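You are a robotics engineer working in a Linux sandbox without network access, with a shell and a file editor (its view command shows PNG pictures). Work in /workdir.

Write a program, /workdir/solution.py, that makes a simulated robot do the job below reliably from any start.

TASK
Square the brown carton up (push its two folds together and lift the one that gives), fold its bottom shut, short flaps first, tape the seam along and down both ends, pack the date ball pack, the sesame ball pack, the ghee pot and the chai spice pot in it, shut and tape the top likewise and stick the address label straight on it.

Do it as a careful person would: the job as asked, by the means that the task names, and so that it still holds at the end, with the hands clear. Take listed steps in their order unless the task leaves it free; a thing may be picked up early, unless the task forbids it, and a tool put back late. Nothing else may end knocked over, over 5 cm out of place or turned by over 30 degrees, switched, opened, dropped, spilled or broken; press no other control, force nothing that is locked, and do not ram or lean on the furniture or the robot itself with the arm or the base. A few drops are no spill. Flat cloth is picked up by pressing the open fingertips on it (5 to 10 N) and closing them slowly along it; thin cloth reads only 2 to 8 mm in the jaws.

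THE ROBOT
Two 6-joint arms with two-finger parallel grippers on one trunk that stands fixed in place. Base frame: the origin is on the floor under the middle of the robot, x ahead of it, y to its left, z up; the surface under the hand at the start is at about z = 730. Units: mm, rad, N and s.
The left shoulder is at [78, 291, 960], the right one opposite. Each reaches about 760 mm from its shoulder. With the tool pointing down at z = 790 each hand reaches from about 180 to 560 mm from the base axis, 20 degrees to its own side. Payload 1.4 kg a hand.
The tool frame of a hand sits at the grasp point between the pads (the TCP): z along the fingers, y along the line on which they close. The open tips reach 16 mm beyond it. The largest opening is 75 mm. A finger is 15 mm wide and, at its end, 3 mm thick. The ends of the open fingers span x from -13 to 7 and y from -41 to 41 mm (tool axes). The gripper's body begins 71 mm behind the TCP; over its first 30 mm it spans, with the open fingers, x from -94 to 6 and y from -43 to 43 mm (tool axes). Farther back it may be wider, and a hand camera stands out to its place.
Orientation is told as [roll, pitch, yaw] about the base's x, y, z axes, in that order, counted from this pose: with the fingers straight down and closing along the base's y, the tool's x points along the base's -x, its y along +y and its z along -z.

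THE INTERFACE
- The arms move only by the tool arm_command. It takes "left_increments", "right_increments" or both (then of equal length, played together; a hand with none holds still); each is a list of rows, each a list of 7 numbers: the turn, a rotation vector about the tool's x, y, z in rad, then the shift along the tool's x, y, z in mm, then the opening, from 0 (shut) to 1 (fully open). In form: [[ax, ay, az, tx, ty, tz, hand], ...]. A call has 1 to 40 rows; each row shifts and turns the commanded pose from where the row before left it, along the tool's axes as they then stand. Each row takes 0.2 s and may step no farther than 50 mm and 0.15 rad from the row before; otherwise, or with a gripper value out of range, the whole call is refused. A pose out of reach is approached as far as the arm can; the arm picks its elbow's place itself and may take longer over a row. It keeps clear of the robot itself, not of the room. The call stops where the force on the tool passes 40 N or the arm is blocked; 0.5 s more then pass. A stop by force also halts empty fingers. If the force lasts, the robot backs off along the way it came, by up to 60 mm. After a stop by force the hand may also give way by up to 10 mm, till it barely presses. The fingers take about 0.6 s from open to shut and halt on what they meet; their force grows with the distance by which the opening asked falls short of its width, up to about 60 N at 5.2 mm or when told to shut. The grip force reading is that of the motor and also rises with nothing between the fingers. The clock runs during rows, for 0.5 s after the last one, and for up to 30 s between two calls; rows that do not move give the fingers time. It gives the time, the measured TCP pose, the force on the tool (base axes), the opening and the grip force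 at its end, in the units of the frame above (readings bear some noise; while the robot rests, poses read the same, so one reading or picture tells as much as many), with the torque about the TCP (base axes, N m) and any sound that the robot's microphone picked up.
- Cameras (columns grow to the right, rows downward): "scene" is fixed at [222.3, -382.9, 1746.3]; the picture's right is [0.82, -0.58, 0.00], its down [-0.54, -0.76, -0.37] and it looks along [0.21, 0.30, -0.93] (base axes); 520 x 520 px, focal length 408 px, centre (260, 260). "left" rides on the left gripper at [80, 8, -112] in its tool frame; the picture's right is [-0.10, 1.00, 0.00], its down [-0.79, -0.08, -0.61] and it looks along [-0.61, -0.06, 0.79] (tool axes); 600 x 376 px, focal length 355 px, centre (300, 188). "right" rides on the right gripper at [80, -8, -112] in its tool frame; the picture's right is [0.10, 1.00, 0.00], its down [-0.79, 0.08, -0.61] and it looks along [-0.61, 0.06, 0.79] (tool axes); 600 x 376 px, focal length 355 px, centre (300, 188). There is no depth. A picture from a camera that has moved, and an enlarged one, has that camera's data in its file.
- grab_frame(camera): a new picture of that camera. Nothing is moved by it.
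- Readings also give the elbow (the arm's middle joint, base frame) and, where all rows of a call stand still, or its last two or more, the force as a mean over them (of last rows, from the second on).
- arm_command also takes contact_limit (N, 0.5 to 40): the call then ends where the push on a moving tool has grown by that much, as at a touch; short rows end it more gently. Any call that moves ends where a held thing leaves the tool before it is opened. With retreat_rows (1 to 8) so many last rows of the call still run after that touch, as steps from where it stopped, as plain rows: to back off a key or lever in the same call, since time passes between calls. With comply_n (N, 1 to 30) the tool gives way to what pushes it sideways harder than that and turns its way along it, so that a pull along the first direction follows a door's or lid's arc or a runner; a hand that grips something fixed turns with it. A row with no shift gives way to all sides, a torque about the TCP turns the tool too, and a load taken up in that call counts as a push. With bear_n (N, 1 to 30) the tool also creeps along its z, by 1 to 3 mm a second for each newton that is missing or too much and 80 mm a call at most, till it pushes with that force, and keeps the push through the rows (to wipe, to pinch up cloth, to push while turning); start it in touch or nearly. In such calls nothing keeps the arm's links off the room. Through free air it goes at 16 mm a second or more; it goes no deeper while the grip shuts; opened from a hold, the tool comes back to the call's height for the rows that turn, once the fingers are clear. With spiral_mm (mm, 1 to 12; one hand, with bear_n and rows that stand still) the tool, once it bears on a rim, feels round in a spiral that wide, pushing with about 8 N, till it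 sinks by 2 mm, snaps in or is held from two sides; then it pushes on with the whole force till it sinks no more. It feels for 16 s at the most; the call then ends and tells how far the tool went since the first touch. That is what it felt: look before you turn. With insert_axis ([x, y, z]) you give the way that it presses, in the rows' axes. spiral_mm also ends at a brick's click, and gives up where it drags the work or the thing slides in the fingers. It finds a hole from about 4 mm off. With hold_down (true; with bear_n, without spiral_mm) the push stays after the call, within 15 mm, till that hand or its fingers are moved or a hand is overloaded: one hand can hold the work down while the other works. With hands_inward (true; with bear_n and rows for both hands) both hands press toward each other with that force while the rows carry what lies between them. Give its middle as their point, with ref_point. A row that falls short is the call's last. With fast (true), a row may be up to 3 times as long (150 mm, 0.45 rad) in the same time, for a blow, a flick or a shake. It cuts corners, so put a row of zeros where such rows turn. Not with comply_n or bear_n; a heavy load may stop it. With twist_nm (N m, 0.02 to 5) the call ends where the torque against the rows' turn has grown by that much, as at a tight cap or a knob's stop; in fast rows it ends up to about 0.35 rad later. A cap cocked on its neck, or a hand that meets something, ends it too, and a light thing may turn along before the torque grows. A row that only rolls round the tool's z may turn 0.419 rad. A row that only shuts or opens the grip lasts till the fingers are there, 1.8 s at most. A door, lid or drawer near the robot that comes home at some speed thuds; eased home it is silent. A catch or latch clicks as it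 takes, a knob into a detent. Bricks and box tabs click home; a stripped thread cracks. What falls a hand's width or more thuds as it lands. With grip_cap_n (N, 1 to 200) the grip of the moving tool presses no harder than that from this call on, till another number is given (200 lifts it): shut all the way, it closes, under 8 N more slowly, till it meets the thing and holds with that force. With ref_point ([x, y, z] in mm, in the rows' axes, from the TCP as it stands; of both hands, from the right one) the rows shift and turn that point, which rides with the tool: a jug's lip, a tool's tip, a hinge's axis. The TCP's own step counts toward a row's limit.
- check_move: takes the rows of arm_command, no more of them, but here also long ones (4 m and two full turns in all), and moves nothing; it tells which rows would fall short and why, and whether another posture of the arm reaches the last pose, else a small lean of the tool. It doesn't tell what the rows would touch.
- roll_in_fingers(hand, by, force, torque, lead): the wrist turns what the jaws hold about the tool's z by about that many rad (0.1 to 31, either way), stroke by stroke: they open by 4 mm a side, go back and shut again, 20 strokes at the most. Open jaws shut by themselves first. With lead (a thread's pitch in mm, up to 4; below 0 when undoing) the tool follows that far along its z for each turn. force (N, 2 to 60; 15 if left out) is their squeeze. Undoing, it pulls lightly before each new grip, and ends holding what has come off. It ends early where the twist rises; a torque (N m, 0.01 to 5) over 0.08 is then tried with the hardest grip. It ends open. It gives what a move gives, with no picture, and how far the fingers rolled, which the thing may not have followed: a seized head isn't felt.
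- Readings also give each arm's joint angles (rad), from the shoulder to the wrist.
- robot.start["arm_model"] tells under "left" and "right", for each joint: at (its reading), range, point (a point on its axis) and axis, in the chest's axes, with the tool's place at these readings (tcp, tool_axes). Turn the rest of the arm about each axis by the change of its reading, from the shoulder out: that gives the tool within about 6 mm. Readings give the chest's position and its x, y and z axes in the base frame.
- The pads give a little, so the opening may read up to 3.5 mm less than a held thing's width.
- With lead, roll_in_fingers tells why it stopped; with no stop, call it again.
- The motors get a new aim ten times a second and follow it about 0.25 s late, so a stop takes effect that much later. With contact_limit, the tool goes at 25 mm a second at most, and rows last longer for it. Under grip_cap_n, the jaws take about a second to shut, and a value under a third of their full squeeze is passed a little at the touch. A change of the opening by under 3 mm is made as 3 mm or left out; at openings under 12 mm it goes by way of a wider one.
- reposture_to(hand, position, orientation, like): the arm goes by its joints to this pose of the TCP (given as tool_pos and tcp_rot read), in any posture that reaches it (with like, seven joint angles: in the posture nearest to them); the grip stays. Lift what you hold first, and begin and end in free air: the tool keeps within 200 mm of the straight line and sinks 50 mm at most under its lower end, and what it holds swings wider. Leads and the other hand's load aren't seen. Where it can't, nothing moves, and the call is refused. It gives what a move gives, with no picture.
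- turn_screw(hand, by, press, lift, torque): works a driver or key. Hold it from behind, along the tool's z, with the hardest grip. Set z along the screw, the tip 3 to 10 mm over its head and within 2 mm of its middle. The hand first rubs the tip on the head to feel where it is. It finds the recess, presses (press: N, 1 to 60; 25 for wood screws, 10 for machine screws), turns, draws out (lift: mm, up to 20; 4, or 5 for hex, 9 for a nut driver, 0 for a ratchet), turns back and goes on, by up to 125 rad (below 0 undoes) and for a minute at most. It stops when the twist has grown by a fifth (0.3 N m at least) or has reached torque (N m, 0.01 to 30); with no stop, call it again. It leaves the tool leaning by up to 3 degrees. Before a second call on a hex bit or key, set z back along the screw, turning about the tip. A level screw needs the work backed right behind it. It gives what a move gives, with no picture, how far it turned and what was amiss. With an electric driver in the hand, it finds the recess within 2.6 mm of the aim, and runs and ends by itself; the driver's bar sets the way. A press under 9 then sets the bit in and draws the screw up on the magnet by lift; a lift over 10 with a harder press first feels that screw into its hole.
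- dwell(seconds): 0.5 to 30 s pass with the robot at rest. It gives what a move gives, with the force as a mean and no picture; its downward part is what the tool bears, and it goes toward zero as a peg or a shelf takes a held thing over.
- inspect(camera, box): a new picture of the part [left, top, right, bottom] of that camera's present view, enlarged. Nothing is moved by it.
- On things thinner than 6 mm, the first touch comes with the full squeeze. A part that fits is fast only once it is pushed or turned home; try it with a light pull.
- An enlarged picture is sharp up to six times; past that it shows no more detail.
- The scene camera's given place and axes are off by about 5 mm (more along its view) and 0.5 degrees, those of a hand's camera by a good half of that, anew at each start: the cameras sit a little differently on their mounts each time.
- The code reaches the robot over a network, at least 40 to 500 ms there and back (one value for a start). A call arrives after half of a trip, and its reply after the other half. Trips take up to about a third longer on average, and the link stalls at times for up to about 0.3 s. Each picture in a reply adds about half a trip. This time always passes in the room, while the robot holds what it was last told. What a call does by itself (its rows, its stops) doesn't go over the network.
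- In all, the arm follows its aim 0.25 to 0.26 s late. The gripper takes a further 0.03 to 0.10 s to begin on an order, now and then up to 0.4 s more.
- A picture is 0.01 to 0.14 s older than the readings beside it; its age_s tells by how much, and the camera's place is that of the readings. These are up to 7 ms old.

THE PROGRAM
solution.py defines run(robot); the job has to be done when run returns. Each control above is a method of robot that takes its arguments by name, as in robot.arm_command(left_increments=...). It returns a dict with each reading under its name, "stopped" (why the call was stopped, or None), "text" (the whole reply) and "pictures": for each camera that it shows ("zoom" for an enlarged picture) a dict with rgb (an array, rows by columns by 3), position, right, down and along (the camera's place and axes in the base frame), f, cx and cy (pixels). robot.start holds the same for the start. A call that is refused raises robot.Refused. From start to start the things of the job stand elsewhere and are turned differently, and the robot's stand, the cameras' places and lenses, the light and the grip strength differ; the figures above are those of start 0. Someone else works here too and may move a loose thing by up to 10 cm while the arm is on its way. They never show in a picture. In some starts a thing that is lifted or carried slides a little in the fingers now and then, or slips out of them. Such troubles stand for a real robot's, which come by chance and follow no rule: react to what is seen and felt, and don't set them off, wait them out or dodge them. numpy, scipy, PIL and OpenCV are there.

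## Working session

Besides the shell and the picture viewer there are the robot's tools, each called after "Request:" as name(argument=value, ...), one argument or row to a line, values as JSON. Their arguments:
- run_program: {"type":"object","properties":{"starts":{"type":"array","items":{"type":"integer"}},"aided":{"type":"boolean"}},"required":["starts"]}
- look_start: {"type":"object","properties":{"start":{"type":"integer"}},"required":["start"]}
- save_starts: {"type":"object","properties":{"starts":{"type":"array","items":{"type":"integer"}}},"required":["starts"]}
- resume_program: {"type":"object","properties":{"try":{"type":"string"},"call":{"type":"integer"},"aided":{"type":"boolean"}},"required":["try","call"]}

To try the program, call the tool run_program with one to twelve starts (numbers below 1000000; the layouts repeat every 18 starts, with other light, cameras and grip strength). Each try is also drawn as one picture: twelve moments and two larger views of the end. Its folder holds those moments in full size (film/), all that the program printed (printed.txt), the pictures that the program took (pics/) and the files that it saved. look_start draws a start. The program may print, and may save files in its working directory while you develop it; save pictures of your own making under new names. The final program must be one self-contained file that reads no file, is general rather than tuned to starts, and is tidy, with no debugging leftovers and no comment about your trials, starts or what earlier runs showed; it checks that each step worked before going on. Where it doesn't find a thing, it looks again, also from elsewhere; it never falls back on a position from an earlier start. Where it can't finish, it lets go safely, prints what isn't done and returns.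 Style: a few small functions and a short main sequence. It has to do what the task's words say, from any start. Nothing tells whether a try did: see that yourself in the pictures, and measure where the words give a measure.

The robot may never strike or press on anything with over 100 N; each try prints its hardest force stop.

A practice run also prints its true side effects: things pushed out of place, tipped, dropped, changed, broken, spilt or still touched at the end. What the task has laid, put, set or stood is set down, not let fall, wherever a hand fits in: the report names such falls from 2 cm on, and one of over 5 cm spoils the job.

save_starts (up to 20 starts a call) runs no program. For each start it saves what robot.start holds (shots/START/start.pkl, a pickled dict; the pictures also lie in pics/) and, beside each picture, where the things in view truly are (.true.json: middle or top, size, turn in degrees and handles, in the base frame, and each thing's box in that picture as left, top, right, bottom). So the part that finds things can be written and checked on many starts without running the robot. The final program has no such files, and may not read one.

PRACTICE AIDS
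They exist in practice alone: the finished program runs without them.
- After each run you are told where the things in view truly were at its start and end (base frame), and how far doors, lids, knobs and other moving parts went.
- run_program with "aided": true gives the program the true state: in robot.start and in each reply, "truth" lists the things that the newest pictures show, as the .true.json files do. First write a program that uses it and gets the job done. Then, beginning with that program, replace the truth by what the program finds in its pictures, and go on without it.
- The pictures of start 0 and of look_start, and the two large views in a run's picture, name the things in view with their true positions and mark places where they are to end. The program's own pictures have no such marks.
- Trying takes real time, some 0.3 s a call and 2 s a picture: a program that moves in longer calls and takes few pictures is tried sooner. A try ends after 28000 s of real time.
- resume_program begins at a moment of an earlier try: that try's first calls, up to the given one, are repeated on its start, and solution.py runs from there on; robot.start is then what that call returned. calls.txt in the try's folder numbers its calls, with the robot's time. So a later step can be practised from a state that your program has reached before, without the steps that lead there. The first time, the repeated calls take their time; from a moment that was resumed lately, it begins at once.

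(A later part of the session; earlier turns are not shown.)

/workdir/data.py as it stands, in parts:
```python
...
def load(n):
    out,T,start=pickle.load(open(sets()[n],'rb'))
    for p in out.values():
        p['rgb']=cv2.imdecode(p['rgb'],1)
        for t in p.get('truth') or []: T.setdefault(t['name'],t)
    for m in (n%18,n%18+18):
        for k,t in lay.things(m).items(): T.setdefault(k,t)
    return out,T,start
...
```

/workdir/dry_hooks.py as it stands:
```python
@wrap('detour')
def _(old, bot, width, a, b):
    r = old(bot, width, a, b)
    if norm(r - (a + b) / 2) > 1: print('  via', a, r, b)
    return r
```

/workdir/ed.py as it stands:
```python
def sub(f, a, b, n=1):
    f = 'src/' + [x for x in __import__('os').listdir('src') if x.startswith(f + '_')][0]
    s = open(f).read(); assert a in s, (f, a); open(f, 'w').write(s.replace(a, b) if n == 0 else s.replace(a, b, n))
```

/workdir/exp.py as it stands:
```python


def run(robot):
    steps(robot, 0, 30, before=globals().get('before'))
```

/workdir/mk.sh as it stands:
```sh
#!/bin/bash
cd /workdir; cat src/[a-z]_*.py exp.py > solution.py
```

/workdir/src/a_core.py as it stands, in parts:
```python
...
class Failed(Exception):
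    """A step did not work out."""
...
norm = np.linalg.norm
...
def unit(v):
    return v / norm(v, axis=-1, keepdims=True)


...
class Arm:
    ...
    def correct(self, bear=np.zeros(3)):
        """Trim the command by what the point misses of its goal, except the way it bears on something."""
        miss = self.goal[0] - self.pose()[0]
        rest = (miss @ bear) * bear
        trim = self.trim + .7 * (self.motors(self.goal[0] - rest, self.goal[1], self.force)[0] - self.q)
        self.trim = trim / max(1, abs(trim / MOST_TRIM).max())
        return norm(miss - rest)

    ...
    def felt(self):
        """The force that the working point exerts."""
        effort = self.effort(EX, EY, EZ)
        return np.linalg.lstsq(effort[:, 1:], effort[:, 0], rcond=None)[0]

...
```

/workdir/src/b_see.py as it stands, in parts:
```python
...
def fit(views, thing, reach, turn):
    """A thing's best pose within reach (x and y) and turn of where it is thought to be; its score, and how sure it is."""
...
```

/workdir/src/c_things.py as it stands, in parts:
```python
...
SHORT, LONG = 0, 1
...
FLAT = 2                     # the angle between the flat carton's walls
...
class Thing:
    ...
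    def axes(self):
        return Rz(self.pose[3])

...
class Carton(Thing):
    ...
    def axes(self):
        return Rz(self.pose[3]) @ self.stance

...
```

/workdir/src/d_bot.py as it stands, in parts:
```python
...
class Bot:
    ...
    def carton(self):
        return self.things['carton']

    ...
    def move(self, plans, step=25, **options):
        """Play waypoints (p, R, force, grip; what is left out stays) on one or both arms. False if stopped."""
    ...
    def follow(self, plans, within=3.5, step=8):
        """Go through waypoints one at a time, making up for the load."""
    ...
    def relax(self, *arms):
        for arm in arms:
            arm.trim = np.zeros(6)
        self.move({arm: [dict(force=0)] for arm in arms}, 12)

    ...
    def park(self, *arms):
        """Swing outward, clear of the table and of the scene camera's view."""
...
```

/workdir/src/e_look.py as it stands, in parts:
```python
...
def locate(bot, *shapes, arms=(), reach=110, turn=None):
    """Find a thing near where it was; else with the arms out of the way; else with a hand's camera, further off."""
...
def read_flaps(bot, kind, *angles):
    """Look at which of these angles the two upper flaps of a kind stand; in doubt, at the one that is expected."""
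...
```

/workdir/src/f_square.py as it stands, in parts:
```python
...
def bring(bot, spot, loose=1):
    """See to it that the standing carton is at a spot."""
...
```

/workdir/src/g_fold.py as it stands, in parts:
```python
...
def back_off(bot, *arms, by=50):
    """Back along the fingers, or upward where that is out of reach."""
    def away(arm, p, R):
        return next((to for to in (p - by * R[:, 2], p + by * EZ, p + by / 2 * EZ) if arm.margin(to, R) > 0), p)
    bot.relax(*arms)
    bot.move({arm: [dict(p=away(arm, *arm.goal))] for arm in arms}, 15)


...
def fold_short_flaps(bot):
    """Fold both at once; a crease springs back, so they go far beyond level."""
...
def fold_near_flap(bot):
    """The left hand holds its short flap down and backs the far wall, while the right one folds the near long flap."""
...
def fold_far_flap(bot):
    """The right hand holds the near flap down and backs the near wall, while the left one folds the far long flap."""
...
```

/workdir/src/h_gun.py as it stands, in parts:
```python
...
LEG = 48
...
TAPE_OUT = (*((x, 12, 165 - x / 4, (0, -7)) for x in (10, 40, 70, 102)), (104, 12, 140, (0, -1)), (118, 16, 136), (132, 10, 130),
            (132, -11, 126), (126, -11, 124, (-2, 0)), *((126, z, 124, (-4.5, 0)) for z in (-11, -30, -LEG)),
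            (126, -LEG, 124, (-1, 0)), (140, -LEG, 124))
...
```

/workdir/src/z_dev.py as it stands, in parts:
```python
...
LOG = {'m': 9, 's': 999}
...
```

View /workdir/v/a.png

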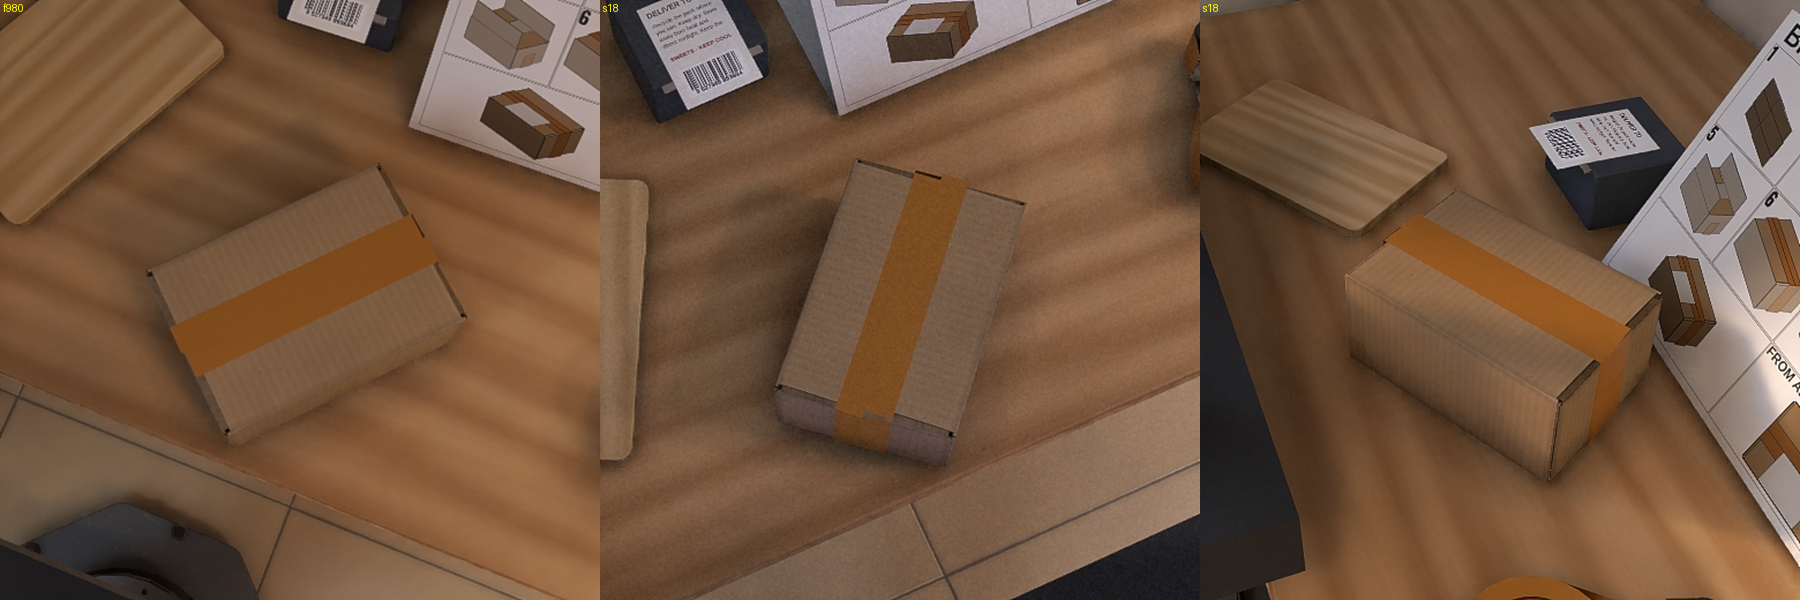

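```bash
cd /workdir; cp -r src old/src3; cat > t.py <<'E'
from ed import sub
sub('z', "k = int(np.argmax([f[1] for f in LOG['fits']])); pose, score, sure = LOG['fits'][k]; thing = shapes[k]",
    "fits = LOG['fits'][:len(shapes)]; k = int(np.argmax([f[1] * (1.06 if i == 0 else 1) for i, f in enumerate(fits)])); pose, score, sure = fits[k]; thing = shapes[k]\n    if r and thing.pose is not pose: pose, score, sure = LOG['fits'][-1]")
sub('z', "return shapes[-2] if isinstance(shapes[0], Tube) and len(shapes) > 1 else shapes[0]", "return shapes[0]")
sub('e', '''    """Fit the shapes that a thing may have to new pictures, with the arms where they are. True if it is found."""''',
    '''    """Fit the shapes that a thing may have, the likeliest first, to new pictures, with the arms where they are. True if it is found."""''')
sub('e', '''    pose, score, sure, shape = max(((*fit(bot.views, shape, reach, turn or shape.turn), shape) for shape in shapes), key=lambda found: found[1])
''', '''    fits = [(*fit(bot.views, shape, reach, turn or shape.turn), shape) for shape in shapes]
    pose, score, sure, shape = max(fits, key=lambda found: found[1] * (1.06 if found is fits[0] else 1))
''')
sub('f', "for angle in (FLAT, *range(14, 75, 6), *range(78, 95, 4))]", "for angle in (86, 82, 90, 94, 78, *range(14, 75, 6), FLAT)]")
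sub('g', '''    along, felt = carton.axes[:, 0], 0
''', '''    along, middle = carton.axes[:, 0], carton.centre
''')
sub('g', '''        felt = max(felt, pusher.felt() @ unit(way['force']))
    if felt < 2.5 or holder.pose()[0][2] < top[2] - 15:
        raise Failed('the flap has not been bent')
    bot.relax(pusher)
''', '''    sunk = holder.pose()[0][2] < top[2] - 15
    bot.relax(pusher)
''')
sub('g', '''    carton.angle, carton.angles[1, SHORT, side] = 87, 36
    bot.park()
''', '''    if sunk:
        raise Failed('the carton has sunk under the hand')
    carton.angle, carton.angles[1, SHORT, side] = 87, 36
    bot.park()
    if norm(locate(bot, carton, reach=50, turn=15).centre - middle) > 35:
        raise Failed('the carton has given way instead of the flap')
''')
sub('g', '''    if not bot.carton.angles[1, LONG, 1]:
        bring(bot, bot.station, loose=2)
        fold_short_flaps(bot)
    else:
        bot.carton.angles[1, LONG, 1] = 48
    fold_near_flap(bot)
    fold_far_flap(bot)
    if not all(read_flaps(bot, LONG, 0, 48).values()):
        raise Failed('a long flap has not folded')
    bot.heard = []
''', '''    bot.heard = []
    if bot.carton.angles[1, LONG, 1]:
        bot.carton.angles[1, LONG, 1] = 48
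        if all(read_flaps(bot, LONG, 0, 48).values()):
            return
    bring(bot, bot.station, loose=2)
    if not bot.carton.angles[1, LONG, 1]:
        fold_short_flaps(bot)
    fold_near_flap(bot)
    fold_far_flap(bot)
    if not all(read_flaps(bot, LONG, 0, 48).values()):
        raise Failed('a long flap has not folded')
''')
sub('d', '''        """Go through waypoints one at a time, making up for the load."""
        for ways in zip(*plans.values()):
            for _ in range(4):
                moved = self.move({arm: [way] for arm, way in zip(plans, ways)}, step)
                lag = max([arm.correct(way.get('bear', np.zeros(3))) for arm, way in zip(plans, ways)]) if moved else np.inf
                if lag < within:
                    break
''', '''        """Go through waypoints one at a time, making up for the load. A hand that bears on something does so less after a stop."""
        for ways in zip(*plans.values()):
            for _ in range(4):
                moved = self.move({arm: [way] for arm, way in zip(plans, ways)}, step)
                lag = max([arm.correct(way.get('bear', np.zeros(3))) for arm, way in zip(plans, ways)]) if moved else np.inf
                if lag < within:
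                    break
                if not moved:
                    ways = [dict(way, force=.82 * way['force']) if 'bear' in way else way for way in ways]
''')
sub('h', '''TAPE_OUT = (*((x, 12, 165 - x / 4, (0, -7)) for x in (10, 40, 70, 102)), (104, 12, 140, (0, -1)), (118, 16, 136), (132, 10, 130),
            (132, -11, 126), (126, -11, 124, (-2, 0)), *((126, z, 124, (-4.5, 0)) for z in (-11, -30, -LEG)),
            (126, -LEG, 124, (-1, 0)), (140, -LEG, 124))
''', '''TAPE_OUT = (*((x, 12, 165 - x / 4, (0, -7)) for x in (10, 40, 70, 102)), (104, 12, 140, (0, -1)), (118, 16, 136), (132, 10, 130),
            (132, -11, 126), (126, -11, 124, (-2, 0)), *((126, z, 124, (-4.5, 0)) for z in (-11, -30, -LEG)),
            (126, -LEG, 124, (-1, 0)), (140, -LEG, 124))
TAPE_AGAIN = tuple((126, z, 124, (-6, 0)) for z in (-LEG, -LEG - 6, -35, -LEG))
''')
sub('h', '''    bot.follow({right: ways(TAPE_OUT, higher)}, 3, 5)
    back_off(bot, left)
''', '''    bot.follow({right: ways(TAPE_OUT[:8], higher)}, 3, 5)
    rips = bot.heard.count('rip')
    bot.follow({right: ways(TAPE_OUT[8:-2], higher)}, 3, 5)
    bot.follow({right: ways(TAPE_AGAIN * (bot.heard.count('rip') < rips + 3) + TAPE_OUT[-2:], higher)}, 3, 5)
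    back_off(bot, left)
''')
sub('h', "if bot.heard.count('rip') < 16 or", "if bot.heard.count('rip') < 15 or")
E
python3 t.py; grep -n "'bear'\|bear=" src/[a-k]_*.py | cut -c1-170; cat r.sh f.sh; cat src/i_pack.py src/j_label.py
```

```text
src/a_core.py:234:    def correct(self, bear=np.zeros(3)):
src/d_bot.py:102:                lag = max([arm.correct(way.get('bear', np.zeros(3))) for arm, way in zip(plans, ways)]) if moved else np.inf
src/d_bot.py:106:                    ways = [dict(way, force=.82 * way['force']) if 'bear' in way else way for way in ways]
src/f_square.py:46:            plans[arm].append(dict(p=p, force=push, bear=along * (press > 0), grip=(40 if arm is right else 6) / 75, boxes=boxes, angle=angle,
src/f_square.py:161:            plans[arm].append(dict(p=middle + (114 + off) * out - arm.side * twist * EZ, force=-force * out, bear=out * (force > 0),
src/g_fold.py:48:    pin = [dict(p=bot.carton.at(50 * holder.side, -79, 0) + h * EZ, force=-f * EZ, bear=EZ * (f > 0), grip=.7, boxes=bot.boxes(),
src/g_fold.py:71:        bot.follow({pusher: [way], holder: [dict(p=top, force=pin[-1]['force'] - .4 * (way['force'] @ along) * along, bear=EZ)]})
src/g_fold.py:133:                left: [dict(force=brace[-1]['force'] - (way['force'] @ across) * across, bear=EZ) for way in near[1:]]})
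src/g_fold.py:151:    brace = [dict(force=-11 * EZ - (way['force'] @ across) * across, bear=EZ) for way in far]
src/h_gun.py:95:                force=force, bear=force / max(norm(push), 1e-9))
src/h_gun.py:125:    ways = [dict(p=carton.at(60, 0, HALF_HEIGHT + h), force=-f * EZ, bear=EZ * (f > 0), grip=g / 75, boxes=bot.boxes('carton'), others=others)
src/h_gun.py:136:               force=-13 * EZ, bear=EZ, grip=0, boxes=bot.boxes(), others=others)
src/j_label.py:33:    ways = [dict(p=carton.at(x, LABEL_SIDE + y, HALF_HEIGHT + 1 + h), force=-f * EZ, bear=EZ * (f > 0), grip=0,
#!/bin/bash
# r.sh run first last [verbose] [extra-file]: resume from a step
cd /workdir; d=$(basename $(ls -d runs/$1* | head -1))
{ echo; echo; [ -n "$5" ] && cat $5; echo "def run(robot):"; echo "    global VERBOSE"; echo "    VERBOSE = ${4:-1}"; echo "    steps(robot, 0, $3, '$d/ck$2.pkl', before=globals().get('before'))"; } > exp.py; ./mk.sh
python3 - <<E
import pickletools,pickle,sys,types
class U(pickle.Unpickler):
    def find_class(s,m,n): return type(n,(),{}) if m=='sol' else super().find_class(m,n)
print('$d', U(open('runs/$d/ck$2.pkl','rb')).load()[1])
E
#!/bin/bash
# f.sh last [extra]: fresh run
cd /workdir; { echo; echo; [ -n "$2" ] && cat $2; echo "def run(robot):"; echo "    steps(robot, 0, $1, before=globals().get('before'))"; } > exp.py; ./mk.sh


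# ---------------------------------------------------------------- packing

FLOOR = -44


def count_in(bot, thing, floor):
    """Count a thing among the carton's contents if it was let go between its walls."""
    carton = bot.carton
    x, y, _ = (thing.centre - carton.centre) @ carton.axes
    if abs(x) < WALLS[0] and abs(y) < WALLS[1]:
        carton.contents.append(box((x, y, floor + thing.size[2] / 2), thing.size, carton.axes.T @ thing.axes))
        del bot.things[thing.name]


def stow_ways(bot, thing, at, turn, xs, y, floor, yaws):
    """Down between the flaps, leaning as the hand needs room; at the end the thing is almost level."""
    carton, ways = bot.carton, []
    length, width, height = thing.size
    boxes = bot.boxes('carton', 'table', thing.name) + carton.boxes()[:-4]
    for h in (130 - floor + 15, 110 - floor * .75, 75 - floor * .5, 40 - floor * .25, 25, 0):
        free = h / 160
        leans = np.linspace(-1, 1, 5)
        x, dy, lean, pitch, yaw = grid(xs, (0, -y * free / 2), leans * (13 + 12 * free), leans * (450 / length + 4 + 22 * free), yaws)
        axes = carton.axes @ Rx(lean) @ Ry(pitch) @ Rz(yaw)
        low = abs(axes[:, 2]) @ thing.size / 2
        centres = carton.centre + np.column_stack([x, y + dy, floor + low + h]) @ carton.axes.T
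        ways.append(dict(p=centres + axes @ at, turns=axes @ turn, boxes=boxes, grip=(width + 3) / 75,
                         cost=(low - height / 2) / (4 if h == 0 else 40)))
    return ways


def plan_packing(bot, thing, side, floor):
    """The hold that serves both to take a thing and to stow it."""
    left, plans = bot.left, []
    length, width, height = thing.size
    round_ = length == width
    left.use(np.zeros(3))
    for tilt in ((0, 15, 30, 42) if round_ else (25, 32, 39, 46)):
        turn = Ry(-tilt) @ DOWN
        at = np.array([0 if round_ else length / 2 - 14, 0, height / 2 - 19]) - turn @ TIP * [not round_, 0, 1]
        way, lean, skew = grid(range(0, 360, 15), [0], [0]) if round_ else grid((0, 180), range(-24, 25, 8), range(-16, 17, 8))
        axes = thing.axes @ Rz(way)
        take = [dict(p=thing.centre + axes @ at + h * (axes @ Rx(lean))[..., 2], turns=axes @ Rx(lean) @ Rz(skew) @ turn,
                     cost=abs(lean) / 8 + abs(skew) / 4, grip=(width + 20) / 75, boxes=bot.boxes(thing.name, 'board')) for h in (60, 0)]
        cost = orient(left, take, steady=50)
        for way in take:
            way['grip'] = min(way['grip'] + .45 * abs(way['R'][2, 1]) + .08 * bot.tries, 1)
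        left.hold(thing, at, turn)
        stow = stow_ways(bot, thing, at, turn, (0, 20, 40) if round_ else (-22, -12, 0), 32 * side, floor,
                         range(0, 360, 20) if round_ else (176, 180, 184))
        plans.append((cost + orient(left, stow), take, stow, (at, turn)))
        left.empty()
    return min(plans, key=lambda plan: plan[0])[1:]


def pack(bot, name):
    """The packs go side by side on the floor, the pots on them."""
    left, number, chosen = bot.left, GOODS.index(name), {}
    floor = FLOOR + 38 * (number > 1)
    if name in bot.things:
        count_in(bot, bot.things[name], floor)
    if name not in bot.things:
        return
    bring(bot, bot.bay)
    thing = bot.things[name]
    width = thing.size[1]

    def plan():
        take, chosen['stow'], chosen['hold'] = plan_packing(bot, thing, (1, -1)[number % 2], floor)
        return {left: take}
    bot.follow({left: approach(bot, thing, plan)[left][1:]}, 1.5, 12)
    stow = chosen['stow']
    grasp(bot, left, thing, *chosen['hold'], width, 18)
    bot.travel(left, stow[0]['p'], stow[0]['R'])
    bot.follow({left: [dict(way, grip=0) for way in stow]}, 2.5, 12)
    if left.pose()[0][2] > left.goal[0][2] + 12:
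        raise Failed(f'the {name} does not go down')
    count_in(bot, bot.note_release(left), floor)
    bot.jaws(left, width + 12)
    bot.follow({left: [dict(p=way['p'], R=way['R']) for way in stow[-2::-1]]}, 5, 12)


def pull_packs(bot):
    """Draw both packs toward the left end, where the hand had no room for them, so that the right flap can fold in."""
    carton, left = bot.carton, bot.left
    left.use(TIP)
    tilt, yaw = grid(range(30, 60, 4), (176, 180, 184))
    boxes = bot.boxes('carton', 'table') + carton.boxes()[2:-4]
    stops = ((-90, 150), (-95, 100), (-99, 50), (-101, 5), (-101, -24), (-84, -24), (-68, -24), (-76, -20), (-80, 20), (-85, 80), (-85, 150))
    ways = [dict(p=carton.at(x, 0, z), grip=56 / 75, boxes=boxes) for x, z in stops]
    orient(left, ways, carton.axes @ Rz(yaw) @ Ry(-tilt) @ DOWN)
    bot.start({left: ways})
    bot.follow({left: ways[1:]}, 2.5, 12)
    carton.contents = [box((8, 32 * side, FLOOR + 19), 2 * half) for side, (_, half, _) in zip((1, -1), carton.contents)]


# ---------------------------------------------------------------- the label

PINCHED = 13                 # how far the fingertips reach onto the label's end
LABEL_SIDE = -31             # from the seam to the label's middle


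def label_turn(way, pitch, skew, roll):
    """Tool axes for holding a label that runs this way and slopes down by `pitch`; it bends only about its width."""
    return Rz(way) @ Ry(pitch) @ Rz(skew) @ Ry(-90) @ Rz(roll) @ DOWN


def plan_label(bot, label):
    carton, left, plans = bot.carton, bot.left, []
    seam, boxes = -carton.axes[:, 0], bot.boxes()
    end, far = label.centre + (PINCHED - 57) * label.axes[:, 0], carton.at(-52, LABEL_SIDE, HALF_HEIGHT)
    for pitch, skew, roll in zip(*grid((8, 16, 24, 32), range(-60, 16, 15), (90, -90))):
        R = label_turn(label.pose[3], pitch, skew, roll)
        take = [dict(p=end - d * R[:, 2] + h * EZ, R=R, grip=.36, boxes=boxes) for d, h in ((40, 6), (15, 0), (0, 0))]
        R = label_turn(heading(seam), 30, skew, roll)
        lay = [dict(p=far - (114 - PINCHED) * arc(slope, seam, -EZ) + h * EZ, R=R, grip=0, boxes=boxes)
               for slope, h in ((38, 22), (38, 0), (28, 0), (17, 0), (6, 0))]
        cost = pitch / 12 + sum(risk(left.margin(w['p'], w['R']), left.slack(**w)) for w in (take[0], take[-1], lay[0], lay[-1]))
        plans.append((cost, take, lay))
    return min(plans, key=lambda plan: plan[0])[1:]


def dab(bot, spots):
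    """Press the label on with the right fingertips, spot by spot; wiping would drag the carton along."""
    carton, right = bot.carton, bot.right
    right.use(TIP)
    ways = [dict(p=carton.at(x, LABEL_SIDE + y, HALF_HEIGHT + 1 + h), force=-f * EZ, bear=EZ * (f > 0), grip=0,
                 boxes=bot.boxes(), others=bot.other(right)) for x, y in spots for h, f in ((14, 0), (0, 8))]
    orient(right, ways, steady=30)
    bot.travel(right, ways[0]['p'] + 20 * EZ, ways[0]['R'], 0)
    for above, on in zip(ways[::2], ways[1::2]):
        if right.force.any():
            bot.go(right, 6, p=right.goal[0] + 14 * EZ, force=0)
        bot.follow({right: [above]})
        bot.go(right, 5, **on)


def stick_label(bot):
    bring(bot, bot.station, loose=2)
    left, label, chosen = bot.left, bot.things['label'], {}
    label.solids = label.solids[:1]
    left.use(TIP)

    def plan():
        take, chosen['lay'] = plan_label(bot, label)
        return {left: take}
    take, lay = approach(bot, label, plan)[left], chosen['lay']
    bot.follow({left: take[1:]}, 1.5)
    bot.go(left, grip=0)
    bot.move({left: [dict(p=take[-1]['p'] + h * EZ - d * label.axes[:, 0]) for d, h in ((3, 20), (12, 50), (25, 95))]}, 5)
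    left.held = np.array([(*(TIP + (d * label.axes @ Ry(10)[:, 0]) @ take[0]['R']), 30) for d in (30, 60, 85)])
    bot.start({left: lay})
    left.empty()
    bot.follow({left: lay[1:]}, 2, 5)
    dab(bot, [(-42, 0), (-10, 0)])
    bot.go(left, p=left.goal[0] + 6 * EZ, grip=12 / 75)
    bot.follow({left: [dict(p=left.goal[0] - d * left.goal[1][:, 2]) for d in (15, 30, 45)]}, 3, 4)
    bot.park(left)
    back_off(bot, bot.right, by=20)
    dab(bot, [(20, 0), (46, 24), (46, -24), (0, -24), (-42, -24), (-42, 24), (0, 24)])
    back_off(bot, bot.right)
    find_label(bot)


def find_label(bot):
    """The turn of the label on the carton."""
    bot.park()
    carton = locate(bot, bot.carton)
    label = Thing('label on the carton', 0, [box((0, 0, 0), (114, 76, 1))], [(rectangle(0 * EZ, 57 * EX, 38 * EY), 'white')])
    label.pose = np.append(carton.at(0, LABEL_SIDE, HALF_HEIGHT), carton.pose[3])
    return locate(bot, label, reach=40).pose[3] - carton.pose[3]


def check_label(bot):
    if abs(find_label(bot)) > 8:
        raise Failed('it is crooked')
```

```bash
cd /workdir; ./f.sh 30; (V=-1 timeout 550 python3 dry.py 0-21 8 2>&1 | tail -8); ./f.sh 30; sort -n v/mem.txt | tail -1; free -m
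```

```text
=== layout 8
  via [395.7 -93.1 808.9  76. ] [ 400.  -100.   808.9   92.5] [ 410.  -100.   808.9  109. ]
#14 draw the packs clear of the flaps @341 t756 cpu 0 m 0.22 s -6l[ 523 -170  758] g 32 <<<
  label turn 0.0
  label turn 0.0
END 22 @ 616
station [ 450. -100.  136.] [ 450. -100.  136.] real 125 MB 178
2958
               total        used        free      shared  buff/cache   available
Mem:            3984         398        3215          13         623        3586
Swap:              0           0           0
```

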